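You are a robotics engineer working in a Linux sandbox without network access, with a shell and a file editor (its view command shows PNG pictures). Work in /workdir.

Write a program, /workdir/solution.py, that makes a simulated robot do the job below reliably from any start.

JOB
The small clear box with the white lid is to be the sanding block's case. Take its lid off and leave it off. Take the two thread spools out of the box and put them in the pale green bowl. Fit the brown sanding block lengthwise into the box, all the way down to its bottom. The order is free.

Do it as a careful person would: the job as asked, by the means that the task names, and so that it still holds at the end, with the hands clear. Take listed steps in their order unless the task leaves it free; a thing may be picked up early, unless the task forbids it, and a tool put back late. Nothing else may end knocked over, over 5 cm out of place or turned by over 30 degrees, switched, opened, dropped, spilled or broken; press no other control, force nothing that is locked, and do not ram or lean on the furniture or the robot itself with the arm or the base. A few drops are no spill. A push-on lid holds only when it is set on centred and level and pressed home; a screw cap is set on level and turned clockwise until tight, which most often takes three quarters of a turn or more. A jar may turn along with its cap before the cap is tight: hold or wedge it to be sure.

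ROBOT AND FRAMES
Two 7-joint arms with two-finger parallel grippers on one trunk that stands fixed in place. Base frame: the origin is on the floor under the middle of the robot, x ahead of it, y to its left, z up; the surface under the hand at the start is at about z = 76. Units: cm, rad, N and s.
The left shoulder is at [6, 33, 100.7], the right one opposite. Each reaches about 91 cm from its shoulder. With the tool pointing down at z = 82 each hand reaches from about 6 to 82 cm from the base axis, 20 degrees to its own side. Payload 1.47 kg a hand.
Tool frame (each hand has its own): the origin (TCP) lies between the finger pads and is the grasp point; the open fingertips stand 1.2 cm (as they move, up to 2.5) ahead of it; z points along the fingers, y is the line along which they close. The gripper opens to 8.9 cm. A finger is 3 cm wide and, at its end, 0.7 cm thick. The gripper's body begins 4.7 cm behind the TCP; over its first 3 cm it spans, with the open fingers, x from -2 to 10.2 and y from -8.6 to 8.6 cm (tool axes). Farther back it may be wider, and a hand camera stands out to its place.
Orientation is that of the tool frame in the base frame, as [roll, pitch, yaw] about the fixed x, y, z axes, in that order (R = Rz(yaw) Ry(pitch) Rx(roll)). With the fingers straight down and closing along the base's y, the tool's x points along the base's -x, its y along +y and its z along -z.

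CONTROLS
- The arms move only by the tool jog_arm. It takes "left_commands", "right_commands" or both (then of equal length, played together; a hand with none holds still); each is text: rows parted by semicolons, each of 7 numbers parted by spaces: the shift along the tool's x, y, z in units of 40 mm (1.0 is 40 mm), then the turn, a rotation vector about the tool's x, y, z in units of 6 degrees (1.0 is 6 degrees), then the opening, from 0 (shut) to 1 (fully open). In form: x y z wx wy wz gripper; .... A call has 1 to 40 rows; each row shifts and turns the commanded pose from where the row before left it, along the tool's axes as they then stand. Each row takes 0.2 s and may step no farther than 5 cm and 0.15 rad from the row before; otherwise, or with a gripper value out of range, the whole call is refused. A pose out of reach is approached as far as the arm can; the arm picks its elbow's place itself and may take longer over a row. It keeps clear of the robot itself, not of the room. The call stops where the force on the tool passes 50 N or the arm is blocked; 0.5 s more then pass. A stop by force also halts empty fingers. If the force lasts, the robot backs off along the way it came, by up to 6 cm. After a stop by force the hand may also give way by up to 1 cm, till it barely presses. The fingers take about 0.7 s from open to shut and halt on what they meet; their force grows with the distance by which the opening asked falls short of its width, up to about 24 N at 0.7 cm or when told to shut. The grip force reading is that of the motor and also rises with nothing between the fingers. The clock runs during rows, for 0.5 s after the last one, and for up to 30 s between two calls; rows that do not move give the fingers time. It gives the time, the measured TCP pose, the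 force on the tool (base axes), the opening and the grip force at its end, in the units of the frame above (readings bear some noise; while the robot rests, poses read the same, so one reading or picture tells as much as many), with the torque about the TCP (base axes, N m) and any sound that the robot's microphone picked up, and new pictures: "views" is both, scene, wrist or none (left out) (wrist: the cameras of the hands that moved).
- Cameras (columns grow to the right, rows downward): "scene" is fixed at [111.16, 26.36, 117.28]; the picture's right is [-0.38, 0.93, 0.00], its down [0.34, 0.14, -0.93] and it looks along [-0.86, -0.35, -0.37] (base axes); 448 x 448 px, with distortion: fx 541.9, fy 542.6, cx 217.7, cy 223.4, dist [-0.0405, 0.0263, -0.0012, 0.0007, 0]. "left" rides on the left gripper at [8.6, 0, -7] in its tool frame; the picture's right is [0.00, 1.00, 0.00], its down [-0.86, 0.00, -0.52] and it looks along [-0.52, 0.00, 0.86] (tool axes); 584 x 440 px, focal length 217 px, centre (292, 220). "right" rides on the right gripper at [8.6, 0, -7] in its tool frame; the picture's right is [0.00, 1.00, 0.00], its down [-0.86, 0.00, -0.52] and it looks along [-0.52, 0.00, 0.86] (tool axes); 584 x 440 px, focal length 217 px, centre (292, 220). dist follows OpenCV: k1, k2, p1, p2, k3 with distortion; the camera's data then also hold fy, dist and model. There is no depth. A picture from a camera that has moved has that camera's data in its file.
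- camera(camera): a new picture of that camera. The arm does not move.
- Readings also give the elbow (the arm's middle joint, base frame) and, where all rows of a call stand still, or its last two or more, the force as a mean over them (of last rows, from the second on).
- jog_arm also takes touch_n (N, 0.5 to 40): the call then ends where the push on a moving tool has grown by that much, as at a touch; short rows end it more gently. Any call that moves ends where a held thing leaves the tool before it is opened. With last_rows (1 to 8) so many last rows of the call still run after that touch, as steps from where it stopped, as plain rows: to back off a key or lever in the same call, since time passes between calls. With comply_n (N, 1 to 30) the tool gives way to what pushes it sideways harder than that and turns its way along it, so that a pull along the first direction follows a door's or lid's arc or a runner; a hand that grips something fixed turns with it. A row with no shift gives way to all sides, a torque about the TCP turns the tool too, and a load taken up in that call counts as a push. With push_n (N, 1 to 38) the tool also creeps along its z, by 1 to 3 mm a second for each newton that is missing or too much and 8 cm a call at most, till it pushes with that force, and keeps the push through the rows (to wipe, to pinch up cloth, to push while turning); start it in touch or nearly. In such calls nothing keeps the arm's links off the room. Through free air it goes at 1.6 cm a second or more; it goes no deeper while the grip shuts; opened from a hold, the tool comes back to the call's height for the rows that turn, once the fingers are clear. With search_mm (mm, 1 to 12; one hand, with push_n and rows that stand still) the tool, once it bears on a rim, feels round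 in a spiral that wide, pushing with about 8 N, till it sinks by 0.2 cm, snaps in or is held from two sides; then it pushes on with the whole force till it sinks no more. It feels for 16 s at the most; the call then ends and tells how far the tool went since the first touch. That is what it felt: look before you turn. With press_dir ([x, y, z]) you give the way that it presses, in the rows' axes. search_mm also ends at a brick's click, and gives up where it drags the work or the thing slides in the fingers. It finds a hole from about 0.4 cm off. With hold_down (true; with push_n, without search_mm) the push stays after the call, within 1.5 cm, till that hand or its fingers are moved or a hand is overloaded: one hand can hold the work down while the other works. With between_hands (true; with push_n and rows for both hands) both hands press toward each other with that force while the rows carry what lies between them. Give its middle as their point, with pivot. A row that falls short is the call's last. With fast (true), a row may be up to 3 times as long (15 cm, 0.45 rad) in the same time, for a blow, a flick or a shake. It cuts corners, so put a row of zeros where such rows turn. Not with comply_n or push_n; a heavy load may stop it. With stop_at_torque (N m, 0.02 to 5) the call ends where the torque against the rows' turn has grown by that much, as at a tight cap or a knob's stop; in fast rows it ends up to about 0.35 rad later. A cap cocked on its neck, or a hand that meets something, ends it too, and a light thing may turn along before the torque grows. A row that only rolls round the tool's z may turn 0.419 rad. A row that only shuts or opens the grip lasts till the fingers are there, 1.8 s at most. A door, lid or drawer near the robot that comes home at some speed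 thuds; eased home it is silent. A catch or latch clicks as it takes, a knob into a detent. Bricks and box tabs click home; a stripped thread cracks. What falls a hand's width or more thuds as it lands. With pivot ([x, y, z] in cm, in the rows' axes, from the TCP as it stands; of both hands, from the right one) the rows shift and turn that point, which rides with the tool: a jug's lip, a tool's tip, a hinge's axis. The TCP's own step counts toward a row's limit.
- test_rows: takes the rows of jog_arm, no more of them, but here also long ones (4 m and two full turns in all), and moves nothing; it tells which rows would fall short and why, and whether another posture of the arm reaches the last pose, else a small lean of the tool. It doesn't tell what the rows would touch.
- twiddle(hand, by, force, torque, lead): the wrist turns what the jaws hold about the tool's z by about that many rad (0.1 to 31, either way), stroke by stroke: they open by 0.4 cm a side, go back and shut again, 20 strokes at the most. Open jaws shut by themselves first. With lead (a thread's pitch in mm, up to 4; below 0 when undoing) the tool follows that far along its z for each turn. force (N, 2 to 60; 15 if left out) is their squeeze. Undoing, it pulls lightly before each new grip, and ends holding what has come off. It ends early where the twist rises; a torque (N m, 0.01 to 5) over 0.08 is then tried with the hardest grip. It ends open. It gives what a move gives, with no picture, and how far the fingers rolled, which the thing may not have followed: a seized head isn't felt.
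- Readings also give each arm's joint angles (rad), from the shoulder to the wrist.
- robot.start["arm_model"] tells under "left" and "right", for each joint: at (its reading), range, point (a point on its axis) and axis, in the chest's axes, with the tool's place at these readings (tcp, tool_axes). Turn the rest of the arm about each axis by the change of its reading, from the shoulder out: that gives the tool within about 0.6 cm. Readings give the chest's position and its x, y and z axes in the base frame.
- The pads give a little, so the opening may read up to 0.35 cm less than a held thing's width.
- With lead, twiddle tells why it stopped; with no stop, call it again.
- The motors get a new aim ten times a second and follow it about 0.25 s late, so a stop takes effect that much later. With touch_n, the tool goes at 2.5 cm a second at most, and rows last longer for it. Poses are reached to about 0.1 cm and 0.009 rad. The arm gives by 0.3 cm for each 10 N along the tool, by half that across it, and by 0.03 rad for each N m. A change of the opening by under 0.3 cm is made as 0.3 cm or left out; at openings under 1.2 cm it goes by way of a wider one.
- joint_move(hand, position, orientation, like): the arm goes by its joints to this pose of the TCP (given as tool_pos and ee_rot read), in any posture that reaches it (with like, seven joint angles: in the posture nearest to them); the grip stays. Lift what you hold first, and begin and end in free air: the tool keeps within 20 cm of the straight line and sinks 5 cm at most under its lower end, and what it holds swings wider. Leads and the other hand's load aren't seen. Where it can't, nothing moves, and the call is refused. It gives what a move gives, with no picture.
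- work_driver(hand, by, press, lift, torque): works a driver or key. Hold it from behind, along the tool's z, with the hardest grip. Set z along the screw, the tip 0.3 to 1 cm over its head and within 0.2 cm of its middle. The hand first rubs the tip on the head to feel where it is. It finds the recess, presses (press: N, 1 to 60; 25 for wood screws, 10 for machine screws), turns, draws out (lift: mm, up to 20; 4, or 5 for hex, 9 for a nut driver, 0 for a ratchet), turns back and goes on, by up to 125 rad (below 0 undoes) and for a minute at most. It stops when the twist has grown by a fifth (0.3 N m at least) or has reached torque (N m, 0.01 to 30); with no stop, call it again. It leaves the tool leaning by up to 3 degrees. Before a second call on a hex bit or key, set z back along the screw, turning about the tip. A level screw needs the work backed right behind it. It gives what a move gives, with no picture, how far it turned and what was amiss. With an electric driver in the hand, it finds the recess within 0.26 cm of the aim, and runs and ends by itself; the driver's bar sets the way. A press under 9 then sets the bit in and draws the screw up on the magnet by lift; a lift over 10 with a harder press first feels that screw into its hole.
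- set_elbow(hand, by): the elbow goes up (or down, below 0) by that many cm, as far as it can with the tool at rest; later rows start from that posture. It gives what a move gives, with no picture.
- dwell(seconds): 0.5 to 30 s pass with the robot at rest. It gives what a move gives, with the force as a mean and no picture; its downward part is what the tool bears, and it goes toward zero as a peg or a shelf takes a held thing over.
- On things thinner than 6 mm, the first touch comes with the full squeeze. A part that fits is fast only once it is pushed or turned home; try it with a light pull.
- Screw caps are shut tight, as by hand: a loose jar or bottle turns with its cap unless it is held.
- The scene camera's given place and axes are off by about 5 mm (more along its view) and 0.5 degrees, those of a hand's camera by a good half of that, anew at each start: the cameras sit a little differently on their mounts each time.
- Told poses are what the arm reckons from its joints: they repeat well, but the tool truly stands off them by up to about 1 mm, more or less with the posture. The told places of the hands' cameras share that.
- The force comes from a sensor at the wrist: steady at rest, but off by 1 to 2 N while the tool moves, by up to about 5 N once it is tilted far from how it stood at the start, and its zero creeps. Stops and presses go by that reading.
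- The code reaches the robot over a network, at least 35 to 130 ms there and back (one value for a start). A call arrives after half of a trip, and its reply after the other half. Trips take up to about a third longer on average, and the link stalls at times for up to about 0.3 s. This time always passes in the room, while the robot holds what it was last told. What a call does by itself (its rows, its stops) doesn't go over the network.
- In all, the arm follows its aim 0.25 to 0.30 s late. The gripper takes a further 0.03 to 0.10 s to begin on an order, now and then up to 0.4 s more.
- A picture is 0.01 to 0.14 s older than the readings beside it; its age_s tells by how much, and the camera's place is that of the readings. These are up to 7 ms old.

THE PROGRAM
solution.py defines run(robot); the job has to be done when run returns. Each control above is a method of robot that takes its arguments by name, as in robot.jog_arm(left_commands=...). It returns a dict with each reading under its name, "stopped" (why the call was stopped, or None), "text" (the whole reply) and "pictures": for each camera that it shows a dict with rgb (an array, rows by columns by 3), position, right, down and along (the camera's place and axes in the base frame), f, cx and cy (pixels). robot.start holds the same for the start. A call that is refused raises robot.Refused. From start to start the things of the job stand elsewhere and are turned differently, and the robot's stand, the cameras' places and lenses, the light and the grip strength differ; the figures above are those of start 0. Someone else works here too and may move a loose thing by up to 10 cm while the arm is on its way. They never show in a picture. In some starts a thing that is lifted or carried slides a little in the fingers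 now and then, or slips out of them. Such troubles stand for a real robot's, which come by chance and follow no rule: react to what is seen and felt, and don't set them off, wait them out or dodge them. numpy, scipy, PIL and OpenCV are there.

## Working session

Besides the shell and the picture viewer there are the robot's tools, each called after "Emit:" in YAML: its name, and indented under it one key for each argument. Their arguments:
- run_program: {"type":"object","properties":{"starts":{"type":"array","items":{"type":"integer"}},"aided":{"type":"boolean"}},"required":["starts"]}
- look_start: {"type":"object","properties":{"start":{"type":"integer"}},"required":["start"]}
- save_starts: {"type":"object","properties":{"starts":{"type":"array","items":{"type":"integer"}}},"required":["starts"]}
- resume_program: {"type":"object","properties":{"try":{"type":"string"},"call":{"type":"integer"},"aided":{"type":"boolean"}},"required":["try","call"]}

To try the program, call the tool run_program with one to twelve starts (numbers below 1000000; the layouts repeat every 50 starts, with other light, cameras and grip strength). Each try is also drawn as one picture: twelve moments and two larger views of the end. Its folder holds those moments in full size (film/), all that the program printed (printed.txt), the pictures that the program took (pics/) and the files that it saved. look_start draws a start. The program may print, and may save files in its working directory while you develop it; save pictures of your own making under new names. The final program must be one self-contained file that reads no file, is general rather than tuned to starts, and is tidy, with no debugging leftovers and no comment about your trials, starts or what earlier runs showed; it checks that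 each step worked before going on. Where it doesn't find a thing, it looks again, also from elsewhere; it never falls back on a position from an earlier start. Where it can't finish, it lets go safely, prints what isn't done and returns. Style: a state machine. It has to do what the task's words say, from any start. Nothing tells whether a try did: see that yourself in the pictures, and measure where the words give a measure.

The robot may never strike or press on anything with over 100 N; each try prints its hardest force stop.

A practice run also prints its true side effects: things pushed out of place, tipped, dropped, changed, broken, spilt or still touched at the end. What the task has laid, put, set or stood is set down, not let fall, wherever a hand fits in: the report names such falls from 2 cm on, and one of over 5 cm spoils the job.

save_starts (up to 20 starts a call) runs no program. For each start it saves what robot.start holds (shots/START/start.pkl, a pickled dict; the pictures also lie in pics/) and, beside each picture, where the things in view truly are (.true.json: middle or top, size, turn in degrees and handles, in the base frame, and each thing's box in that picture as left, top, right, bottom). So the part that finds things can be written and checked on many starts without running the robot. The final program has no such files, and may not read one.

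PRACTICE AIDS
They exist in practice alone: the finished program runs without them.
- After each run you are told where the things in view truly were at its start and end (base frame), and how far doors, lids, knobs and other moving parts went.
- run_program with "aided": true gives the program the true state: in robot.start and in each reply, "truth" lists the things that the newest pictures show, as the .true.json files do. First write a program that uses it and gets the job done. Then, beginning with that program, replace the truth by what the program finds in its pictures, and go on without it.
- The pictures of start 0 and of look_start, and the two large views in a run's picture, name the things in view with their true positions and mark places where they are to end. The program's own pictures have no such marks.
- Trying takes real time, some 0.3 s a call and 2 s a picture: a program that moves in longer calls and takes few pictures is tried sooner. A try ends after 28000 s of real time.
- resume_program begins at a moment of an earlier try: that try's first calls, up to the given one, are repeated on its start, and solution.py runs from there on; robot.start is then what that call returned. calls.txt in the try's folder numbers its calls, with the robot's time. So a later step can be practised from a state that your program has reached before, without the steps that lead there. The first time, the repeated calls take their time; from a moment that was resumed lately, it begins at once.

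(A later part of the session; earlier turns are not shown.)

```bash
cd /workdir && cat p5_job.py
```

```text
# ----------------------------------------------------------------------- state machine

class State(Enum):
    PREPARE = auto()
    SURVEY = auto()
    CALIBRATE = auto()
    CHECK_LID = auto()
    HOLD_BOX = auto()
    PULL_LID = auto()
    PICK_LID = auto()
    PARK_LID = auto()
    CHECK_SPOOLS = auto()
    PICK_SPOOL = auto()
    PUT_SPOOL = auto()
    CHECK_BLOCK = auto()
    PICK_BLOCK = auto()
    FIT_BLOCK = auto()
    SEAT_BLOCK = auto()
    SET_ASIDE = auto()
    DRAG_CLEAR = auto()
    RECOVER = auto()
    DONE = auto()


class Job:
    """Each state is the method of its name: it does one step and gives the next state."""
    MOST_SETBACKS = 14
    MOST_STEPS = 150
    GOALS = {State.CHECK_LID: 'the lid off the box',
             State.CHECK_SPOOLS: 'both spools in the bowl',
             State.CHECK_BLOCK: 'the block down in the box'}

    def __init__(self, robot):
        link = Link(robot)
        self.hands = {name: Hand(link, name) for name in SIDES}
        self.hand = self.hands['left']  # the hand at work
        self.things = {}                # the newest pose of each thing that has been seen
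        self.overview = None            # the newest view of the whole table
        self.target = None              # name of the thing in work
        self.grasp = None
        self.held = None                # pose of the held thing in the hand's frame
        self.low_end = 1
        self.pulled = False             # whether the lid has ever been pulled at
        self.opened = False
        self.lid_picks = 0
        self.seated = None              # whether the block was felt on the bottom, once pressed
        self.open_goals = set(self.GOALS)

    def run(self):
        state, setbacks = State.PREPARE, 0
        for _ in range(self.MOST_STEPS):
            try:
                state = self.step(state)
            except Setback as setback:
                print(f'{state.name}: {setback}')
                state, setbacks = self.remedy(state, setback), setbacks + 1
            if state is State.DONE or setbacks > self.MOST_SETBACKS:
                break
        self.finish()

    def step(self, state):
        return getattr(self, state.name.lower())()

    def remedy(self, state, setback):
        """The state to go on with after a setback."""
        if isinstance(setback, Cramped):
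            return State.DRAG_CLEAR
        if state in (State.PUT_SPOOL, State.FIT_BLOCK) and self.hand.held_width is not None:
            return State.SET_ASIDE
        return State.RECOVER

    def finish(self):
        for hand in self.hands_in_order():
            try:
                self.let_go(hand)
                hand.travel(hand.home)
            except Setback as setback:
                print(f'While clearing the hands: {setback}')
        left = [text for goal, text in self.GOALS.items() if goal in self.open_goals]
        print('Not done: ' + '; '.join(left) if left else 'Done: ' + '; '.join(self.GOALS.values()))

    # Helpers of the states.

    def hands_in_order(self):
        """The hands, the higher one first."""
        return sorted(self.hands.values(), key=lambda hand: -hand.pose.pos[2])

    def use(self, name):
        """Put a hand to work, with the other one out of its way."""
        for hand in self.hands.values():
            if hand.name != name and hand.pose.apart(hand.home) > 2:
                hand.travel(hand.home)
        self.hand = self.hands[name]
        return self.hand

    def let_go(self, hand):
        """Set down what a hand holds and bring the hand up into free air."""
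        level = hand.pose.lean > 60 and hand.pose.pos[2] < TABLE + 8
        if hand.held_width is not None and not level:
            hand.go(hand.pose.at_height(TABLE + 2), step=0.3, touch=3)
        if hand.opening == 0:
            hand.release()
        if level:
            hand.go(hand.pose.shifted(Pose.at(0, 0, 0, hand.pose.yaw).world([-6, 0, 1])), step=1)
        if hand.pose.pos[2] < TRAVEL_HEIGHT:
            hand.go(hand.pose.at_height(TRAVEL_HEIGHT), step=1.5)

    def look(self):
        """A view of the hand at work, without the thing that it holds."""
        view = self.hand.look()
        if self.hand.held_width is not None:
            if self.target == 'block' and self.grasp.direct:
                self.held = find_held_block(view, self.held) or self.held
            margin = 1.08 if self.target == 'block' else 1.3
            view.hide((view.hand * self.held).world(margin * hull(self.target)))
        return view

    def view_of(self, place, aside=0.0, height=20.0):
        """Look down on a place with the hand at work, or else with the other one."""
        names = sorted(SIDES, key=lambda name: name != self.hand.name)
        for back, name in product((11, 17, 23, 32), names):
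            pose = Pose.at(place.pos[0] - back, place.pos[1] + aside, TABLE + height, lean=back + 11)
            if spare_reach(name, pose) > 1:
                self.use(name).travel(pose)
                return self.look()
        raise Setback('a place is too far away to look at')

    def update(self, name, view):
        """Note where a view shows a thing. Tell whether it does."""
        seen = locate(view, name, self.things.get(name))
        if seen is not None:
            self.things[name] = seen
            if name == 'lid' and not self.opened:
                self.things['box'] = seen.levelled(TABLE)
        return seen is not None

    def find(self, name):
        """Find a thing near its last place, looking from several sides. Give that view."""
        blocked = self.hand.held_width is not None and self.target == 'block'
        for aside, height in ((16, 20), (-16, 20)) if blocked else ((0, 20), (7, 28), (-7, 28)):
            view = self.view_of(self.things[name], aside, height)
            if self.update(name, view):
                return view
        del self.things[name]
        raise Setback(f'the {label(name)} is not where it was')

    def stays(self, name):
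        """Look whether a thing is still in its place, and note where it is."""
        hand, before = self.hand, self.things[name]
        if self.update(name, self.look()):
            return self.things[name].is_near(before)
        self.find(name)
        self.use(hand.name)
        return False

    def check_box(self, view):
        """Make sure of the box's place, unless the block covers it. Give a view of it."""
        block = self.things['block']
        covered = block.apart(self.things['box']) < 9 and block.pos[2] > TABLE + 4
        return view if self.update('box', view) or covered else self.find('box')

    def in_bowl(self, name):
        return name in self.things and self.things[name].apart(self.things['bowl']) < 4.4

    def approach(self, grasp):
        """Bring the open fingers round the target. Tell whether they are, or None if it moved."""
        name, hand = self.target, self.use(grasp.hand)
        on_thing = self.things[name].inverse() * grasp.pose
        hand.opening = grasp.opening
        hand.travel(hover_over(grasp.pose), height=hover_over(grasp.pose).pos[2] + 2.5)
        if not self.stays(name):
            return None
        goal = self.things[name] * on_thing
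        hand.go(hover_over(goal))
        early = hand.lower(goal, beyond=grasp.feel, up=goal.turn[:, 2])
        there = early is None or early < 0.6 + grasp.feel
        if there:
            seen = locate(self.look(), name, self.things[name])
            if seen is None or seen.apart(self.things[name]) < 1.5:
                self.held = (goal if grasp.feel else hand.pose).inverse() * self.things[name]
                return True
        hand.go(hover_over(goal), step=1.5)
        return None if there or not self.stays(name) else False

    def pick(self, plan):
        """Take the target and lift it, following it if it moves while the hand comes near."""
        blocked = []
        for _ in range(6):
            grasp = next((grasp for grasp in plan(self.things, self.target)
                          if not any(grasp.pose.is_near(pose, 1.5, 20) for pose in blocked)), None)
            if grasp is None or len(blocked) > 2:
                break
            there = self.approach(grasp)
            if there:
                spool = self.target in THREADS
                self.hand.grip(SPOOL_WAIST - 0.4 if spool else grasp.width - 0.7, grasp.width + 0.7)
                self.grasp = grasp
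                if spool:
                    self.hand.go(hover_over(self.hand.pose), step=1.5)
                self.lift()
                return
            if there is False:
                blocked.append(grasp.pose)
        raise Cramped(f'the fingers do not get round the {label(self.target)}')

    def lift(self, over=1.5, step=1.5):
        """Raise the held thing over the height of the box."""
        rise = TABLE + BOX_HEIGHT + over - underside(self.target, self.hand.pose * self.held)
        self.hand.go(self.hand.pose.raised(max(1.0, rise)), step)

    def take_up_again(self):
        """Find the target where it was left. Give the state that goes on with it."""
        self.let_go(self.hand)
        self.find(self.target)
        return {'lid': State.CHECK_LID, 'block': State.CHECK_BLOCK}.get(self.target, State.CHECK_SPOOLS)

    def point_at(self, spot):
        """Bring shut fingers over a spot. Give the hand, and its pose when they are on the spot."""
        poses = [tips_at(Pose(spot, self.things['box'].yaw, lean), 0) for lean in (0, 15, 30)]
        choice = easiest(sorted(SIDES, key=lambda name: name != self.hand.name), poses)
        if choice is None:
            raise Setback(f'no hand reaches the {label(self.target)}')
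        hand, pose = self.use(choice[0]), choice[1]
        hand.open(0.0)
        hand.travel(pose.raised(7), height=pose.pos[2] + 7)
        return hand, pose

    def press(self, end, force):
        """Press on one end of the block in the box. Give that end's height over the bottom."""
        spot = self.things['box'].world([3.2 * end, 0, BOTTOM - TABLE + 2 * BLOCK_HALF[2]])
        hand, pose = self.point_at(spot)
        hand.go(pose.raised(2), step=0.4, touch=4)
        if not hand.go(pose.raised(-1.2), step=0.12, touch=force):
            raise Setback('the fingers do not feel the block in the box')
        height = hand.pose.world(hand_points(0.0))[:, 2].min() - spot[2]
        hand.go(pose.raised(7), step=1.5)
        return height

    # The states.

    def prepare(self):
        """Turn the cameras outward, away from the robot."""
        for hand in self.hands.values():
            hand.go(hand.home)
        return State.SURVEY

    def survey(self):
        """Find the box, the bowl and the block from high up."""
        places = (('left', 41, 6), ('left', 52, 18), ('right', 46, -12), ('left', 32, 25))
        for index, (name, x, y) in enumerate(places):
            hand = self.use(name)
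            hand.opening = WIDE_OPEN
            hand.travel(Pose.at(x, y, TABLE + 34, lean=30))
            view = self.look()
            self.overview = self.overview if index else view
            for thing in ('bowl', 'block', 'box' if self.opened else 'lid'):
                self.update(thing, view)
            missing = [thing for thing in ('box', 'bowl', 'block') if thing not in self.things]
            if not missing:
                calibrated = all(hand.sight for hand in self.hands.values())
                return State.CHECK_LID if calibrated else State.CALIBRATE
        raise Setback('not found: ' + ', '.join(missing))

    def calibrate(self):
        """Learn how each camera sits and sees colours, from the open fingers against the table."""
        for hand in self.hands.values():
            for back, out in ((3, 38), (0, 31), (6, 45)):
                x, y = self.things['box'].pos[0] - back, out * SIDES[hand.name]
                hand.travel(Pose.at(min(x, 66), y, TABLE + 16, lean=28))
                view = hand.look()
                error = find_camera_error(view)
                if error is not None:
                    break
            hand.sight = Sight(np.zeros(3) if error is None else error, view.table_colour,
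                               self.overview.table_edge)
        return State.CHECK_LID

    def check_lid(self):
        """See whether the lid is on the box, lies in the way or is clear of it."""
        self.open_goals.add(State.CHECK_LID)
        self.target = 'lid'
        view = self.view_of(self.things['box']) if self.opened else self.find('lid')
        if self.update('lid', view):
            lid = self.things['lid']
            if not self.pulled or lid.is_near(lid.levelled(LID_ON_BOX), 0.5, 4):
                return State.HOLD_BOX
            self.opened = True
            rim = self.things['box'].local(lid.world(hull('lid')))
            propped = TABLE + rim[:, 2].max() > LID_ON_TABLE + 1.5
            if outline_distance(rim[:, :2], BOX_RIM).min() < 4 and (propped or self.lid_picks < 2):
                return State.PICK_LID
        view = self.check_box(view)
        for name in THREADS:
            if not self.in_bowl(name) and not self.update(name, view):
                self.things.pop(name, None)
        self.open_goals.remove(State.CHECK_LID)
        return State.CHECK_SPOOLS

    def hold_box(self):
        """The left hand takes the box's near end under the lid, while the right one watches."""
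        left, right = self.hands['left'], self.use('right')
        hold = Pose.at(-5.9, 0, 2.6, lean=68)
        self.opened = False

        def box_stays():
            before = self.things['box']
            if not self.update('lid', right.look()):
                raise Setback('the box is not where it was')
            return self.things['box'].is_near(before)

        right.travel(self.things['box'] * Pose.at(-2.5, -4.2, 22))
        box_stays()
        left.opening = WIDE_OPEN
        for _ in range(4):
            left.travel(self.things['box'] * hold.shifted([-7, 0, 7]))
            if box_stays():
                left.go(self.things['box'] * hold.shifted([-5.5, 0, 0.6]), step=0.5, touch=5)
                if box_stays():
                    break
        else:
            raise Setback('the box does not stay in its place')
        left.go(self.things['box'] * hold.shifted([-4, 0, 0]), step=0.5, touch=4)
        left.go(self.things['box'] * hold, step=0.5, touch=4)
        left.grip(7.2, 8.4)
        if not box_stays():
            raise Setback('the box is not well between the fingers')
        return State.PULL_LID

    def pull_lid(self):
        """Pinch the raised rim of the lid and pull the lid up off the held box."""
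        left, right = self.hands['left'], self.hands['right']
        box_width = left.held_width
        grasp = lid_pinch(self.things['lid'], side=-1)
        right.opening = grasp.opening
        right.go(grasp.pose.raised(2.5), step=2)
        early = right.lower(grasp.pose, beyond=grasp.feel)
        if early is None or early > 1.2:
            raise Setback('the fingers do not come down on the lid')
        right.grip(0.7, 1.8)
        self.pulled = self.opened = True
        self.held = grasp.pose.inverse() * self.things['lid']
        right.go(right.pose.raised(1.5), step=0.15)
        self.lift(over=3, step=0.7)
        if abs(left.gap - box_width) > 0.4:
            raise Setback('the box came up with its lid')
        return State.PARK_LID

    def pick_lid(self):
        """Take up a loose lid."""
        self.lid_picks += 1
        self.pick(lid_grasps)
        self.lift(over=3)
        return State.PARK_LID

    def park_lid(self):
        hand = self.hand
        wish = self.things['box'].shifted([0, -19, 0])

        def goal(spot):
            lid = replace(spot.at_height(LID_ON_TABLE), yaw=self.held.yaw)
            return lid * self.held.inverse()

        spot = free_spot(self.things, 'lid', self.overview, (10, 7),
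                         lambda spot: wish.apart(spot) + strain(hand.name, goal(spot)))
        hand.go(goal(spot).at_height(hand.pose.pos[2]), step=2.5)
        height = hand.lower(goal(spot), beyond=1.5)
        self.things['lid'] = spot.at_height(LID_ON_TABLE)
        if height is None or height > 3:
            self.opened = height is None
            raise Setback('the lid does not meet the table')
        hand.release(0.2)
        self.let_go(hand)
        self.let_go(self.hands['left'])
        self.use('left')
        return State.CHECK_LID

    def check_spools(self):
        """See which spools are in the bowl, and search for any whose place is not known."""
        self.open_goals.add(State.CHECK_SPOOLS)
        outside = [name for name in THREADS if name in self.things and not self.in_bowl(name)]
        lost = [name for name in THREADS if name not in outside]
        for name in lost:
            self.things.pop(name, None)
        view = self.find('bowl')
        bowl, box = self.things['bowl'], self.things['box']
        places = [(bowl, 8), (box, 0), (bowl, -8), (box, 12), (box, -12),
                  *((Pose.at(x, y, TABLE), 0) for y in (15, 45, -15, -45) for x in (45, 72))]
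        while (lost := [name for name in lost if not self.update(name, view)]) and places:
            view = self.view_of(*places.pop(0))
        rooms = {name: min(0.5, plan_drag(self.things, name, self.overview)[0])
                 for name in THREADS if name in self.things and not self.in_bowl(name)}
        if rooms:
            self.target = max(rooms, key=rooms.get)
            return State.PICK_SPOOL
        if not lost:
            self.open_goals.remove(State.CHECK_SPOOLS)
        return State.CHECK_BLOCK

    def pick_spool(self):
        self.pick(spool_grasps)
        return State.PUT_SPOOL if self.grasp.direct else State.SET_ASIDE

    def put_spool(self):
        hand, name = self.hand, self.target
        other = THREADS[1 - THREADS.index(name)]
        height = hand.pose.pos[2]
        for allowed in (1.0, 1.0, 1.8, 1.8, 3.0):
            goal = plan_put(self.things, name, self.grasp, self.held)
            if goal is None:
                break
            hand.go(goal.at_height(height))
            before = self.things['bowl']
            if self.stays('bowl'):
                goal = goal.shifted(self.things['bowl'].pos - before.pos)
                hand.go(goal.at_height(height))
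                early = hand.lower(goal, beyond=1.4)
                if early is not None and early < allowed:
                    self.things[name] = hand.pose * self.held
                    hand.release(0.9)
                    self.let_go(hand)
                    return State.CHECK_SPOOLS
                hand.go(hand.pose.at_height(height), step=1.5)
            self.update(other, self.find('bowl'))
            self.use(hand.name)
        return State.SET_ASIDE

    def check_block(self):
        self.open_goals.add(State.CHECK_BLOCK)
        view = self.find('block')
        block = self.things['block']
        if block.apart(self.things['box']) < 12:
            self.check_box(view)
        inside = self.things['box'].inverse() * block
        in_line = abs(inside.pos[0]) < 3 and abs(inside.pos[1]) < 1.5 and abs(inside.turn[1, 1]) > 0.96
        if not in_line or self.seated is False:
            self.target, self.seated = 'block', None
            return State.PICK_BLOCK
        if not self.seated:
            return State.SEAT_BLOCK
        self.open_goals.remove(State.CHECK_BLOCK)
        return State.DONE

    def pick_block(self):
        self.pick(block_grasps)
        self.held = held_block(self.hand.pose, self.hand.pose * self.held)
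        return State.FIT_BLOCK if self.grasp.direct else State.SET_ASIDE

    def fit_block(self):
        """Lower the block's free end to the bottom of the box and let the other end follow."""
        hand = self.hand

        def hover(aside=0.0):
            entry = plan_entry(self.things['box'], self.held)
            shift = self.things['box'].turn @ [-0.5 * entry.way, aside, 0]
            hand.go(entry.hand.shifted(shift).raised(BOX_HEIGHT + 1 - entry.short))
            return entry

        doubted = None
        for _ in range(6):
            entry = plan_entry(self.things['box'], self.held)
            if entry.short > 2.5 or spare_reach(hand.name, entry.hand) < -1:
                break
            hover(math.copysign(9, self.things['box'].local(hand.pose.pos)[1]))
            if not self.stays('box'):
                continue
            hover()
            box = self.things['box']
            seen = locate(self.look(), 'box', box) or doubted
            if not (seen and seen.is_near(box)):
                doubted = box
                continue
            entry = hover()
            above = hand.pose
            if hand.go(above.at_height(entry.hand.pos[2] + 0.8), step=0.4, touch=4):
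                hand.go(above, step=1)
                continue
            hand.go(entry.hand.raised(0.8), step=0.3, touch=4)
            hand.lower(entry.hand, beyond=entry.spare)
            self.things['block'], self.low_end = hand.pose * self.held, entry.way
            hand.release()
            self.let_go(hand)
            return State.CHECK_BLOCK
        return State.SET_ASIDE

    def seat_block(self):
        """Press both ends of the block down, and feel by their heights that it is on the bottom."""
        self.seated = False
        for force in (18, 25):
            heights = {end: self.press(end, push)
                       for end, push in ((self.low_end, 8), (-self.low_end, force))}
            self.low_end = min(heights, key=heights.get)
            if self.press(self.low_end, force - 10) < 0.8 and max(heights.values()) < 1.7:
                self.seated = True
                return State.CHECK_LID
        raise Setback('the block does not go down to the bottom')

    def set_aside(self):
        """Set the held thing down where it can be taken anew, if possible by either hand."""
        hand, name = self.hand, self.target
        self.lift()
        start = hand.pose

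        def goal(spot):
            return standing_on(spot.pos, name, self.grasp.rest, self.held)

        def cost(spot):
            strains = [min(strain(other, spot.raised(5)), 2) for other in SIDES]
            return start.apart(spot) + strain(hand.name, goal(spot)) + 20 * sum(strains)

        half = (6.5, 5.5) if name == 'block' else (3.5, 3.5)
        pose = goal(free_spot(self.things, name, self.overview, half, cost))
        hand.go(pose.raised(BOX_HEIGHT + 2))
        if hand.lower(pose, beyond=1.5) is None:
            raise Setback(f'the {label(name)} does not meet the table')
        self.things[name] = hand.pose * self.held
        hand.release(1.3)
        hand.go(hand.pose.backed(3), step=0.6)
        return self.take_up_again()

    def drag_clear(self):
        """Draw the target away from its neighbours, with the fingertips on its top."""
        name = self.target
        _, shift = plan_drag(self.things, name, self.overview)
        points = self.things[name].world(hull(name))
        top = self.things[name].at_height(points[:, 2].max()).shifted(0.2 * shift)
        hand, pose = self.point_at(top.pos)
        if hand.lower(pose, beyond=3) is None:
            raise Setback(f'the fingers do not feel the {label(name)}')
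        hand.jog([[0] * 6] * 3 + hand.rows(hand.pose.shifted(shift), step=0.3), push_n=4)
        self.things[name] = self.things[name].shifted(shift)
        hand.go(hand.pose.raised(6.5), step=1)
        return self.take_up_again()

    def recover(self):
        for hand in self.hands_in_order():
            self.let_go(hand)
        return State.SURVEY


def run(robot):
    Job(robot).run()
```

```bash
cd /workdir && cat dev.py dev_drop.py dev_spools.py dev_resume.py mk.sh tr.sh; cat multi.py data.py pics.py
```

```text
# ======================= development only
import pickle, time, traceback
np.set_printoptions(precision=2, suppress=True, linewidth=200)
DEV = dict(state='', n=0, log=[], truth=None)
NAMES = {'notions box': 'box', 'lid': 'lid', 'bead bowl': 'bowl', 'sanding block': 'block', 'thread spool': 'spool'}
def _things(t): return (t['things'] if isinstance(t, dict) else t) or []
def _look(self):
    r = self.link.robot.camera(camera=self.name)
    picture = r['pictures'][self.name]
    truth = [o for o in _things(r.get('truth')) if o['name'] in NAMES]
    p = self.pose
    rec = dict(picture={k: v for k, v in picture.items() if k != 'rgb'}, png=cv2.imencode('.png', picture['rgb'])[1], truth=truth, hand=self.name, pose=[*p.pos, p.yaw, p.lean, p.side], gap=self.gap, state=DEV['state'], held=self.held_width, clock=self.link.readings['clock'],
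               things={k: [*v.pos, v.yaw, v.lean, v.side] for k, v in DEV['job'].things.items()})
    pickle.dump(rec, open('look%03d.pkl' % DEV['n'], 'wb')); DEV['n'] += 1
    view = View(picture, self.pose, self.gap, self.sight)
    view.truth = truth
    return view
Hand.look = _look
def fmt(p): return 'None' if p is None else '%.1f %.1f %.1f y%.0f l%.0f s%.0f' % (*p.pos, p.yaw, p.lean, p.side)
_locate = locate
def locate(view, name, before):
    p = _locate(view, name, before)
    T = [o for o in view.truth if NAMES[o['name']] == ('spool' if name in THREADS else name)]
    t = min(T, key=lambda o: (p or before or Pose(view.eye)).apart(Pose.at(*o['centre']))) if T else None
    e = p.apart(Pose.at(*t['centre'])) if p and t else 0
    line = 'see n%d %s %s: %s | %s' % (DEV['n']-1, DEV['state'], name, fmt(p), t and (t['centre'], t['yaw'], t['tilt']))
    note(' ', line)
    if e > (1.8 if DEV['state'] == 'SURVEY' else 0.8) or (p is None and before is not None and view.hand.pos[2] > 84 and DEV['state'] != 'SURVEY'): print('!', line)
    elif p and before and p.apart(before) > 2 and DEV['state'][:4] in ('PICK', 'PUT_', 'FIT_', 'HOLD'): print('moved %.1f' % p.apart(before), line)
    return p
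_held = find_held_block
def find_held_block(view, held):
    p = _held(view, held); note('  held', fmt(held), '->', fmt(p))
    if p is None or not p.is_near(held, 0.7, 6): print('held n%d' % (DEV['n']-1), fmt(held), '->', fmt(p))
    return p
_cam = find_camera_error
def find_camera_error(view):
    e = _cam(view); note('  cam', e, view.table_colour, DEV['job'].overview.table_edge)
    if e is None: print('cam None')
    return e
_press = Job.press
def _pressed(self, end, force):
    h = _press(self, end, force); DEV['log'].append(round(float(h), 2)); return h
Job.press = _pressed
Job.MOST_SETBACKS = 7
_step = Job.step
def _stepped(self, state):
    DEV['state'], DEV['job'] = state.name, self
    g = self.grasp
    note('%s %.0fs n%d' % (state.name, self.hand.link.readings['clock'], DEV['n']), *( [g.hand, g.pose.pos, round(g.pose.yaw), round(g.pose.lean), round(g.pose.side), g.opening, round(g.cost, 1)] if state.name in ('PUT_SPOOL', 'FIT_BLOCK', 'SET_ASIDE') else []))
    if state.name == 'SET_ASIDE': print('aside', self.target, 'direct' if g.direct else 'planned')
    try: return _step(self, state)
    except Setback: print('n%d ' % DEV['n'], end=''); raise
Job.step = _stepped
def note(*a):
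    with open('trace.txt', 'a') as f: print(*a, file=f)
_jog = Link.jog
def _jogged(self, **a):
    s = _jog(self, **a)
    h = 'left' if 'left_commands' in a else 'right'
    L = self.readings; p = DEV['job'].hands[h].pose
    extra = {k: str(v)[:70] for k, v in L.items() if not k.startswith(('left_', 'right_', 'chest', 'left joints', 'right joints', 'stopped in')) and k not in ('text', 'pictures', 'truth', 'clock', 'arm_model') and v}
    note('   %6.1f %s' % (L['clock'], h[0]), p.pos, '%.0f %.0f %.0f' % (p.yaw, p.lean, p.side), 'F', L[h+'_ft_force'], 'gap', L[h+'_finger_gap'], a.get('touch_n', ''), extra or '')
    return s
Link.jog = _jogged
_run = run
def run(robot):
    t0 = time.process_time()
    _run(robot)
    print('looks', DEV['n'], 'cpu %.0f' % (time.process_time()-t0), 'press', DEV['log'])

# forced drops, to practise the recoveries
import random, zlib
_go = Hand.go
_run2 = run
def run(robot):
    DEV['rng'] = random.Random(zlib.crc32(robot.start['pictures']['scene']['rgb'].tobytes()))
    DEV['drops'] = dict(DROPS)
    _run2(robot)
def _dropping(self, goal, step=3.5, touch=None):
    st, job, rng = DEV['state'], DEV['job'], DEV['rng']
    if DEV['drops'].get(st) and self.held_width is not None and self.pose.apart(goal) > 4:
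        if st == 'FIT_BLOCK' and abs(job.things['box'].local(goal.pos)[1]) > 3 and rng.random() < .7: return _go(self, goal, step, touch)
        DEV['drops'][st] -= 1
        t = rng.uniform(0, 1) if st != 'PARK_LID' else rng.choice([0, rng.uniform(0, .12), rng.uniform(0, .4)])
        if st == 'PUT_SPOOL' and rng.random() < .4: t = 0
        p = self.pose
        _go(self, Pose(p.pos + t*(goal.pos-p.pos), p.yaw + t*(goal.yaw-p.yaw), p.lean + t*(goal.lean-p.lean), p.side + t*(goal.side-p.side)), step)
        self.release(1.2); self.jog([[0]*6]*6); self.open(0.0)
        raise Setback('forced drop %.2f' % t)
    return _go(self, goal, step, touch)
Hand.go = _dropping
Job.MOST_SETBACKS = 11
DROPS = dict(PARK_LID=1, FIT_BLOCK=3)

# spool torture: many forced drops
import random, zlib
USE_TRUTH = True
NDROPS = 3
_go = Hand.go
_run2 = run
def run(robot):
    DEV['rng'] = random.Random(zlib.crc32(robot.start['pictures']['scene']['rgb'].tobytes()))
    DEV['left'] = dict(yellow=NDROPS, green=NDROPS); DEV['sp'] = {}
    _run2(robot)
def _dropping(self, goal, step=3.5, touch=None):
    st, job, rng = DEV['state'], DEV['job'], DEV['rng']
    if st == 'PUT_SPOOL' and self.held_width is not None and DEV['left'][job.target] > 0:
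        DEV['left'][job.target] -= 1
        kind = rng.choice(['box', 'table']) if DEV['left'][job.target] else rng.choice(['box', 'table', 'bowl', 'bowl'])
        box, bowl, p = job.things['box'], job.things['bowl'], self.pose
        if kind == 'box': xy = box.world([rng.uniform(-4, 4), rng.uniform(-2, 2), 0])
        elif kind == 'bowl': xy = bowl.pos + [rng.uniform(-3, 3), rng.uniform(-3, 3), 0]
        else: xy = box.pos + rng.uniform(.25, .8)*(bowl.pos-box.pos) + [rng.uniform(0, 8), 0, 0]
        tilt = Pose.at(0, 0, 0, p.yaw + rng.uniform(-30, 30), rng.uniform(5, 30), rng.uniform(-15, 15))
        _go(self, standing_on([*xy[:2], TABLE+7.3], job.target, tilt, job.held))
        self.release(1.2); self.jog([[0]*6]*12)
        print('drop', job.target, kind)
        raise Setback('dropped')
    return _go(self, goal, step, touch)
Hand.go = _dropping
Job.MOST_SETBACKS = 12
Job.check_block = lambda self: State.DONE
_locate2 = locate
def locate(view, name, before):
    if name not in THREADS or not USE_TRUTH: return _locate2(view, name, before)
    names = [o['name'] for o in view.truth]; T = [o for o in view.truth if o['name'] == 'thread spool']; now = {}
    if len(T) == 2: now = dict(zip(THREADS, T))
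    elif T and 'bead bowl' in names: now = {THREADS[names.index('thread spool') > names.index('bead bowl')]: T[0]}
    elif T:
        same = [c for c, o in DEV['sp'].items() if np.abs(np.subtract(o['centre'], T[0]['centre'])).max() < .3]
        now = {same[0] if same else DEV['job'].target: T[0]}
    DEV['sp'].update(now)
    if name not in now: return None
    o = now[name]; lying = 45 < o['tilt'] < 135; y = before.yaw if before else 0
    p = Pose.at(*o['centre'], y + wrap(o['yaw']+90-y, 180), 90) if lying else Pose.at(*o['centre'])
    note('  see n%d' % (DEV['n']-1), name, fmt(p), o['tilt'])
    return p

_init = Job.__init__
def _init2(self, robot):
    _init(self, robot); self.opened = self.pulled = True
    for h in self.hands.values(): h.wound = 0
Job.__init__ = _init2
Job.MOST_SETBACKS = 4
#!/bin/bash
cd /workdir; cat p1_geom.py p2_see.py p3_arm.py p4_plan.py p5_job.py "$@" > solution.py; python -c "import solution"
#!/bin/bash
# tr.sh RUN PATTERN N : N lines of the trace from the first match on
grep -A$3 -m1 -- "$2" runs/$1/trace.txt | sed -e "s/{'stopped': '/{/" -e 's/  */ /g' | cut -c1-${4:-135}
from data import *
R=[load('runs/%s/look%03d.pkl'%(a.split(':')[0].replace('s','_start'),int(a.split(':')[1]))) for a in sys.argv[1:]]
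n=len(R);cols=2 if n<=4 else 3 if n<=9 else 4 if n<=16 else 5
sheet([r['picture']['rgb'][:380,:,::-1] for r in R],[r['tag']+' '+r['state']+' '+r['hand'][0] for r in R],cols,scale=min(1,3.2/cols))
import pickle,glob,cv2,numpy as np,sys
from mont import mont
def load(f):
    r=pickle.load(open(f,'rb'));r['picture']['rgb']=cv2.imdecode(r.pop('png'),1);r['file']=f
    r['tag']=f.split('/')[1].replace('_start','s')+':'+f[-7:-4];return r
def files(pat): return sorted(glob.glob('runs/%s/look*.pkl'%pat))
def sheet(ims,tags,cols,out='v/a.png',scale=1):
    o=[]
    for im,t in zip(ims,tags):
        im=cv2.resize(im,None,fx=scale,fy=scale,interpolation=cv2.INTER_AREA if scale<1 else cv2.INTER_CUBIC).copy();cv2.putText(im,t,(3,12),0,0.42,(0,0,255),1);o.append(im)
    cv2.imwrite(out,mont(o,cols))
if __name__=='__main__':
    R=[load(f) for f in files(sys.argv[1])]
    if len(sys.argv)>2: R=[R[int(i)] for i in sys.argv[2:]]
    n=len(R);cols=2 if n<=4 else 3 if n<=9 else 4 if n<=16 else 5
    sheet([r['picture']['rgb'][:380,:,::-1] for r in R],[r['tag']+' '+r['state']+' '+r['hand'][0] for r in R],cols,scale=min(1,3.2/cols))
import sys,glob,cv2
from data import sheet
F=sorted(f for f in glob.glob('runs/%s/pics/*.png'%sys.argv[1]) if 'scene' not in f)
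if len(sys.argv)>2: F=[f for f in F if f.split('/')[-1][:3] in sys.argv[2:]]
n=len(F);cols=2 if n<=4 else 3 if n<=9 else 4 if n<=16 else 5
sheet([cv2.imread(f)[:380] for f in F],[f.split('/')[-1] for f in F],cols,scale=min(1,3.2/cols))
```

```bash
cd /workdir && for s in 50 54 55 56 57; do echo "== $s"; cut -c1-170 runs/025_start$s/printed.txt | head -40; done
```

```text
== 50
n8 PARK_LID: forced drop 0.00
n13 PICK_LID: the right fingers stopped at 0.0 cm
n18 PICK_LID: the right fingers stopped at 0.0 cm
! see n20 PICK_LID lid: 57.7 -13.4 80.7 y-8 l1 s49 | ([57.6, -12.5, 80.2], -8.0, 48)
n22 PICK_LID: the right fingers stopped at 0.0 cm
! see n25 PICK_LID lid: 57.8 -13.3 80.7 y-9 l-0 s48 | ([57.6, -12.5, 80.2], -8.0, 48)
n26 PICK_LID: the right fingers stopped at 0.0 cm
! see n28 PICK_LID lid: 57.7 -13.3 80.7 y-8 l2 s45 | ([57.6, -12.5, 80.2], -8.0, 48)
n30 PICK_LID: the right fingers stopped at 0.0 cm
! see n32 PICK_LID lid: 57.8 -13.1 80.8 y-8 l1 s48 | ([57.7, -12.3, 80.2], -8.0, 48)
n34 PICK_LID: the right fingers stopped at 0.0 cm
! see n36 PICK_LID lid: 57.9 -13.1 80.6 y-7 l-0 s53 | ([57.7, -12.3, 80.2], -8.0, 48)
! see n37 PICK_LID lid: 57.9 -13.1 80.8 y-8 l1 s49 | ([57.7, -12.3, 80.2], -8.0, 48)
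! see n38 PICK_LID lid: 57.8 -12.8 80.8 y-8 l1 s49 | ([57.7, -11.9, 80.2], -9.0, 48)
n52 FIT_BLOCK: forced drop 0.99
aside block planned
n62 FIT_BLOCK: forced drop 0.72
n68 FIT_BLOCK: forced drop 0.07
Done: the lid off the box; both spools in the bowl; the block down in the box
looks 80 cpu 26 press [0.37, 1.01, 0.26]
== 54
n8 PARK_LID: forced drop 0.00
n14 PULL_LID: the right fingers stopped at 0.0 cm
n20 PARK_LID: the right hand lost what it held
n29 PUT_SPOOL: the right hand lost what it held
n39 FIT_BLOCK: forced drop 0.23
n46 FIT_BLOCK: forced drop 0.04
n53 FIT_BLOCK: forced drop 0.52
Done: the lid off the box; both spools in the bowl; the block down in the box
looks 65 cpu 22 press [0.13, 0.95, 0.08]
== 55
n8 PARK_LID: forced drop 0.02
n13 PICK_LID: the right fingers stopped at 0.0 cm
n17 PICK_LID: the right fingers stopped at 0.0 cm
n25 PICK_LID: the fingers do not get round the lid
n29 PICK_LID: the right fingers stopped at 0.0 cm
! see n31 PICK_LID lid: 57.7 -10.2 80.7 y-5 l0 s50 | ([57.7, -9.4, 80.2], -6.0, 47)
n33 PICK_LID: the right fingers stopped at 0.0 cm
n37 PICK_LID: the right fingers stopped at 0.0 cm
! see n39 PICK_LID lid: 57.7 -10.2 80.7 y-6 l0 s48 | ([57.7, -9.4, 80.2], -6.0, 47)
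n41 PICK_LID: the right fingers stopped at 0.0 cm
n45 PICK_LID: the right fingers stopped at 0.0 cm
n49 PICK_LID: the right fingers stopped at 0.0 cm
n67 FIT_BLOCK: forced drop 0.64
n71 PICK_BLOCK: the fingers do not get round the block
Not done: the block down in the box
looks 71 cpu 23 press []
== 56
n8 PARK_LID: forced drop 0.32
! see n10 PICK_LID lid: 58.8 -19.6 80.2 y5 l-0 s44 | ([58.8, -18.7, 79.8], 4.0, 40)
n12 PICK_LID: the right fingers stopped at 0.0 cm
! see n14 PICK_LID lid: 58.9 -19.4 80.2 y4 l-1 s44 | ([58.8, -18.5, 79.8], 3.0, 40)
! see n16 PICK_LID lid: None | ([58.8, -18.2, 79.8], 2.0, 40)
n31 FIT_BLOCK: forced drop 0.86
aside block planned
moved 7.8 see n44 PICK_BLOCK block: 52.4 -1.2 77.5 y-2 l-0 s0 | None
n47 FIT_BLOCK: forced drop 0.45
n54 FIT_BLOCK: forced drop 0.72
Done: the lid off the box; both spools in the bowl; the block down in the box
looks 66 cpu 21 press [0.56, 1.27, 0.52]
== 57
n8 PARK_LID: forced drop 0.00
n13 PICK_LID: the right fingers stopped at 0.0 cm
n21 PICK_LID: the fingers do not get round the lid
n26 HOLD_BOX: the left fingers stopped at 0.0 cm
n34 PICK_LID: the fingers do not get round the lid
n39 HOLD_BOX: the left fingers stopped at 0.0 cm
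n47 PICK_LID: the fingers do not get round the lid
n55 PICK_LID: the fingers do not get round the lid
! see n60 CHECK_LID box: None | ([61.8, -9.6, 79.0], 10.0, 0)
! see n61 CHECK_LID box: None | ([61.8, -9.6, 79.0], 10.0, 0)
n76 FIT_BLOCK: forced drop 0.43
! see n77 CHECK_LID box: None | ([61.9, -9.8, 79.0], 11.0, 0)
aside block planned
n88 FIT_BLOCK: forced drop 0.76
n98 PICK_BLOCK: the right fingers stopped at 0.0 cm
n102 SEAT_BLOCK: the fingers do not feel the block in the box
Not done: the block down in the box
looks 102 cpu 32 press []
```

```bash
cd /workdir && python multi.py 025s50:9 025s50:11 025s50:12 025s50:15 025s50:17 025s50:19 025s50:20 025s50:21 025s56:11 && ./tr.sh 025_start50 'PICK_LID' 45 150
```

```text
PICK_LID 86s n10
 90.7 l [ 40.13 49.95 104.18] -0 -0 -0 F [-0.1, -0.1, -0.1] gap 8.88 
 94.1 r [55.38 -7.81 93.08] 2 0 10 F [-0.8, 0.8, 0.7] gap 3.0 
 95.1 r [55.26 -7.86 90.54] 2 0 11 F [-0.5, 0.4, 0.7] gap 3.0 
 see n10 PICK_LID lid: 58.5 -10.5 82.8 y1 l-0 s0 | ([58.1, -10.5, 82.6], 2.0, 9)
 96.1 r [55.2 -7.83 91.37] 2 0 11 F [-0.4, 0.8, 0.2] gap 3.0 
 97.1 r [ 56.09 -14.8 91.54] 1 0 0 F [-0.6, 1.1, 0.3] gap 3.0 
 98.1 r [ 56.05 -14.78 88.87] 1 -0 -0 F [-0.3, 0.5, 0.2] gap 3.0 
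 see n11 PICK_LID lid: 58.3 -10.6 83.4 y1 l1 s6 | ([58.1, -10.5, 82.6], 2.0, 9)
 99.3 r [ 55.8 -15.58 89.07] 1 1 6 F [-0.4, 0.4, 0.6] gap 3.0 
 101.1 r [ 55.83 -15.13 86.19] 2 1 6 F [-0.9, 0.4, 0.0] gap 3.0 4 
 104.2 r [ 55.84 -15.11 84.88] 2 1 7 F [-0.3, 0.2, 0.9] gap 3.0 3 {stopped in row 13 (right hand): the force on the tool changed by as mu'}
 see n12 PICK_LID lid: 58.3 -10.7 83.5 y1 l1 s8 | ([58.1, -10.6, 82.6], 2.0, 10)
 106.1 r [ 55.85 -15.1 84.98] 2 1 6 F [-0.7, 0.2, 3.0] gap 0.0 
RECOVER 106s n13
 107.7 r [ 55.81 -15.08 84.88] 2 1 6 F [-0.9, 0.6, 0.7] gap 3.81 
 108.9 r [ 55.8 -15.12 88.91] 2 1 6 F [-0.7, 0.5, -0.1] gap 3.81 
SURVEY 109s n13
 111.9 r [ 39.89 -49.97 103.97] -0 0 0 F [-0.6, 0.5, -0.3] gap 3.81 
 115.0 l [ 41.02 5.92 110. ] 0 30 -0 F [0.1, 0.2, 0.1] gap 8.88 
 see n13 SURVEY bowl: 50.2 15.5 76.0 y0 l0 s0 | ([50.2, 15.9, 78.6], 18.0, 0)
 see n13 SURVEY block: 64.0 9.0 77.5 y78 l-0 s0 | ([63.9, 9.4, 77.5], 77.0, 0)
 see n13 SURVEY box: None | ([58.2, -8.1, 79.0], -2.0, 0)
CHECK_LID 115s n14
 117.5 l [ 47.26 -10.18 95.96] 0 22 0 F [-0.6, -0.3, 0.1] gap 8.88 
 see n14 CHECK_LID lid: 58.0 -9.5 83.6 y-1 l-1 s10 | ([58.2, -9.1, 82.5], -1.0, 10)
PICK_LID 118s n15
 122.1 l [ 40.16 50.15 103.73] -0 -0 -1 F [-0.1, 0.0, 0.1] gap 8.88 
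 126.4 r [55.48 -6.48 92.86] -1 -1 10 F [-0.6, 0.5, 0.3] gap 3.0 
 128.2 r [55.61 -6.34 90.51] -1 -1 10 F [-1.0, 0.8, 0.1] gap 3.0 
 see n15 PICK_LID lid: 58.6 -9.0 82.8 y-2 l-0 s0 | ([58.2, -9.1, 82.5], -1.0, 10)
 129.2 r [55.63 -6.34 91.42] -2 -1 10 F [-0.5, 0.5, -0.1] gap 3.0 
 130.3 r [ 56. -13.18 91.49] -1 0 0 F [0.2, 0.3, -0.1] gap 3.0 
 131.3 r [ 55.91 -13.14 88.91] -1 0 -0 F [-0.5, 0.0, 0.0] gap 3.0 
 see n16 PICK_LID lid: 58.5 -9.2 83.4 y-2 l1 s7 | ([58.2, -9.1, 82.5], -1.0, 10)
 132.6 r [ 55.74 -14.1 89.01] -2 0 7 F [-0.1, 0.8, -0.2] gap 3.0 
 134.4 r [ 55.88 -13.73 86.04] -2 1 7 F [-0.4, 0.7, 0.1] gap 3.0 4 
 137.5 r [ 55.83 -13.55 84.77] -2 1 7 F [-0.6, 0.6, 0.9] gap 3.0 3 {stopped in row 13 (right hand): the force on the tool changed by as mu'}
 see n17 PICK_LID lid: 58.4 -9.3 83.5 y-2 l1 s8 | ([58.2, -9.1, 82.5], -1.0, 11)
 139.6 r [ 55.82 -13.55 84.77] -2 1 7 F [-0.6, 0.3, 0.2] gap 0.0 
RECOVER 140s n18
 141.3 r [ 55.82 -13.55 84.77] -2 1 7 F [-0.8, 0.3, 0.3] gap 3.81 
 142.5 r [ 55.83 -13.57 89.01] -2 1 7 F [-0.4, 0.7, 0.3] gap 3.81 
SURVEY 142s n18
 145.7 r [ 39.76 -49.95 104.01] -0 0 -0 F [-0.5, 0.1, 0.2] gap 3.81 
 148.9 l [ 41.04 5.89 109.98] 0 30 0 F [-0.3, -0.7, -0.2] gap 8.88 
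```

View /workdir/v/a.png

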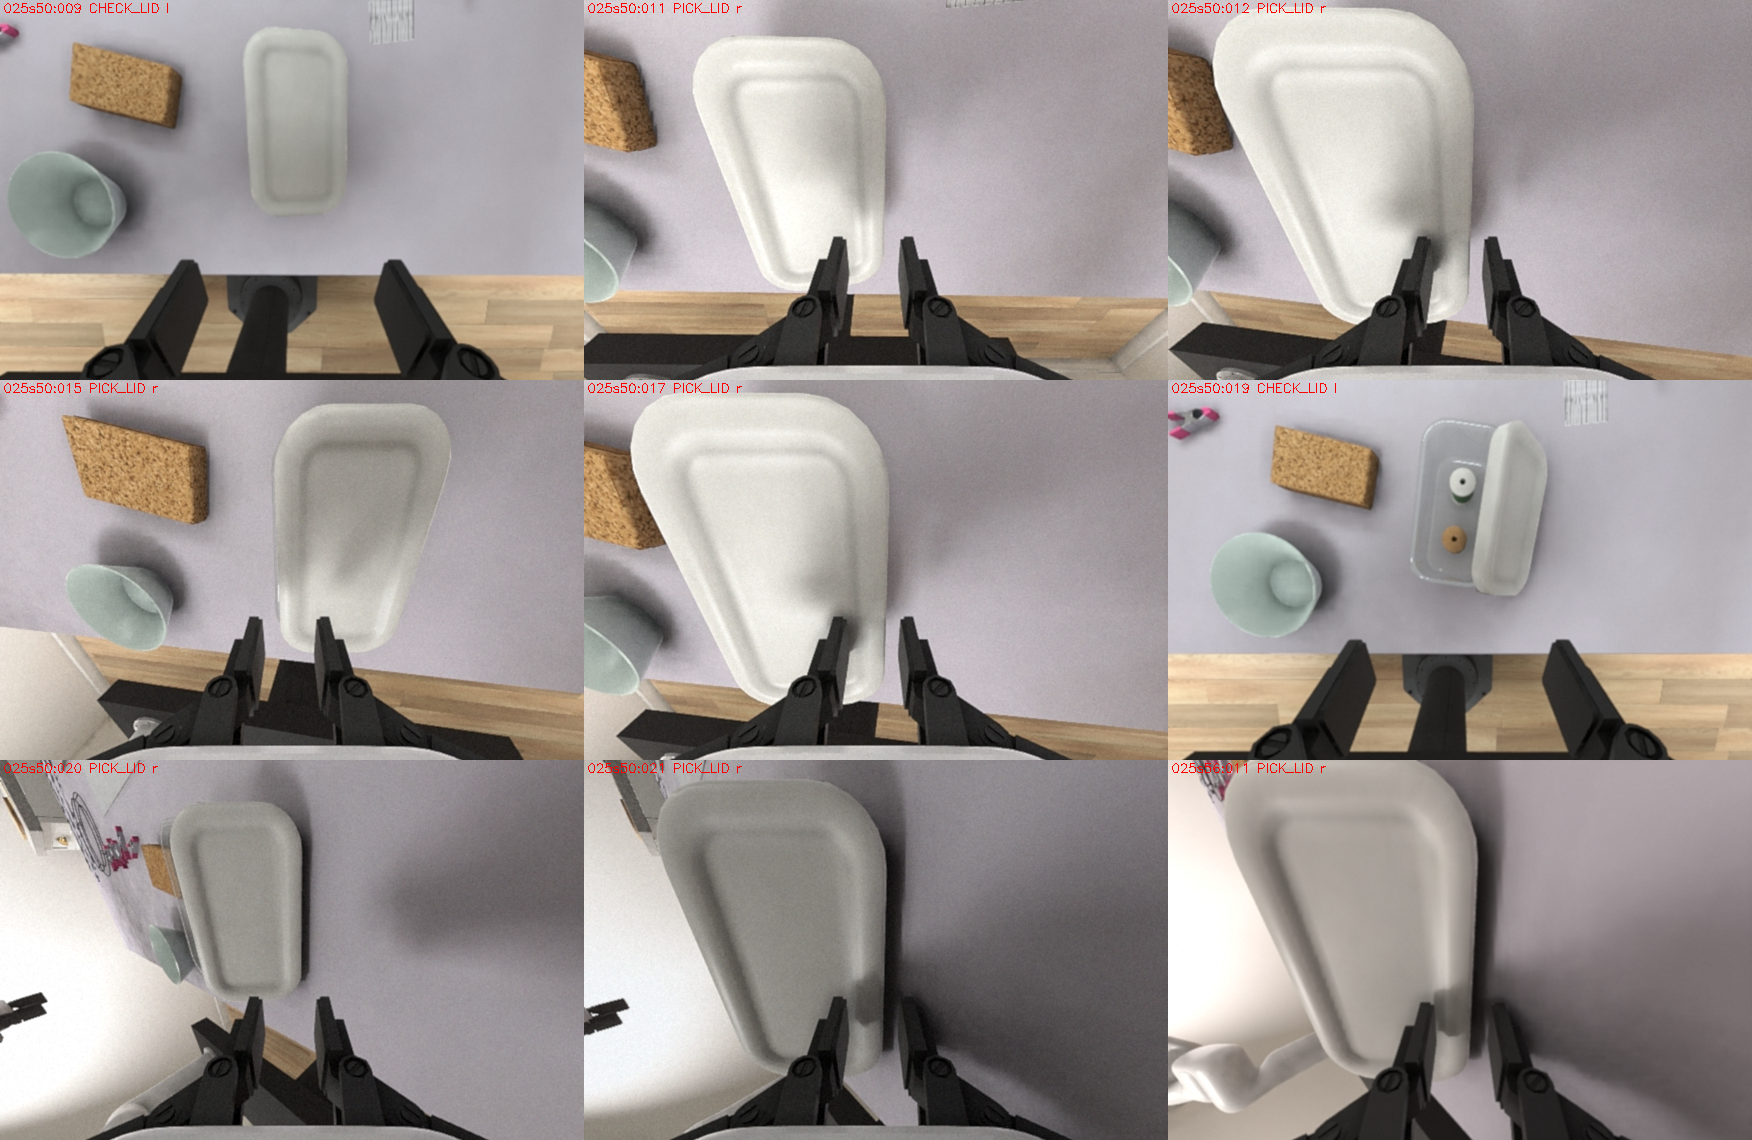

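```bash
cd /workdir && grep -n -B7 -A1 'gap 0.0 $' runs/025_start54/trace.txt | sed -e "s/{'stopped': '/{/" -e 's/  */ /g' | cut -c1-130 | sed -n 1,45p; grep -A8 PULL_LID runs/025_start54/trace.txt | sed -e 's/  */ /g' | cut -c1-110 | head -40; sed -n 28,48p runs/025_start50/calls.txt | cut -c1-110
```

```text
PULL_LID 51s n8
 53.0 r [ 60.69 -14.51 87.46] 0 -0 -0 F [0.0, 0.0, 0.0] gap 2.96 
 54.3 r [ 60.75 -14.37 86.19] -0 0 0 F [0.0, -0.1, 0.3] gap 2.96 4 
 57.2 r [ 60.71 -14.37 84.87] -0 0 0 F [0.1, -0.1, 1.1] gap 2.96 3 {'stopped': 'stopped in row 11 (right hand)
 58.7 r [ 60.71 -14.36 84.91] 0 0 0 F [-1.6, 0.3, 2.7] gap 1.19 
 61.4 r [ 60.72 -14.36 86.38] 0 -0 0 F [0.1, 0.2, -0.4] gap 1.19 {'heard': 'pop'}
 62.7 r [ 60.7 -14.34 88.36] 0 0 0 F [0.2, 0.2, -0.1] gap 1.19 
PARK_LID 63s n8
 63.7 r [ 60.7 -14.35 88.32] 0 -0 0 F [0.2, 0.1, -0.1] gap 1.19 
--
PULL_LID 113s n14
 114.9 r [ 61.48 -15.37 87.41] -0 -0 0 F [0.3, 0.1, 0.5] gap 2.99 
 116.1 r [ 61.43 -15.2 86.15] -0 -0 0 F [0.0, 0.1, 0.5] gap 2.99 4 
 118.7 r [ 61.45 -15.33 85.15] -0 0 0 F [0.1, 0.0, 1.9] gap 2.99 3 {'stopped': 'stopped in row 10 (right hand)
 120.4 r [ 61.42 -15.31 85.14] -0 0 0 F [0.2, 0.2, 0.8] gap 0.0 
RECOVER 120s n14
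 122.1 r [ 61.43 -15.3 85.16] -0 0 -0 F [0.5, -0.1, 1.2] gap 3.8 
 123.4 r [ 61.37 -15.3 88.97] -0 0 -0 F [0.2, 0.3, 0.2] gap 3.8 
 124.9 l [ 57.22 -10.76 78.69] 1 68 0 F [-1.8, -1.9, -1.4] gap 8.84 
--
PULL_LID 162s n20
 164.4 r [ 61.68 -15.14 87.47] 2 -0 -0 F [0.3, 0.1, 0.4] gap 2.99 
 165.8 r [ 61.61 -15.18 86.07] 2 0 -0 F [0.2, 0.0, 0.8] gap 2.99 4 
 168.7 r [ 61.68 -15.21 84.97] 2 -0 0 F [-0.2, -0.1, 1.4] gap 2.99 3 {'stopped': 'stopped in row 11 (right han
 170.2 r [ 61.67 -15.17 85. ] 1 0 0 F [0.0, 0.9, 1.2] gap 1.19 
 172.8 r [ 61.64 -15.23 86.48] 2 -0 0 F [0.5, 0.1, -0.3] gap 1.19 
 174.2 r [ 61.65 -15.21 88.36] 2 -0 0 F [0.2, -0.1, 0.0] gap 1.19 
PARK_LID 174s n20
 176.6 r [ 61.44 -34.01 88.39] -0 -0 0 F [0.4, 0.1, 0.4] gap 0.0 {'stopped': 'stopped in row 8 (right hand): t
28 62.5 s jog_arm
29 63.7 s jog_arm
30 64.6 s jog_arm
31 66.0 s jog_arm
32 67.8 s jog_arm
33 69.4 s jog_arm
34 71.0 s jog_arm
35 71.7 s jog_arm
36 73.1 s jog_arm
37 75.1 s jog_arm
38 77.1 s jog_arm
39 80.1 s jog_arm
40 82.3 s jog_arm
41 82.3 s camera
42 85.5 s jog_arm
43 85.5 s camera
44 90.7 s jog_arm
45 94.1 s jog_arm
46 95.1 s jog_arm
47 95.2 s camera
48 96.1 s jog_arm
```

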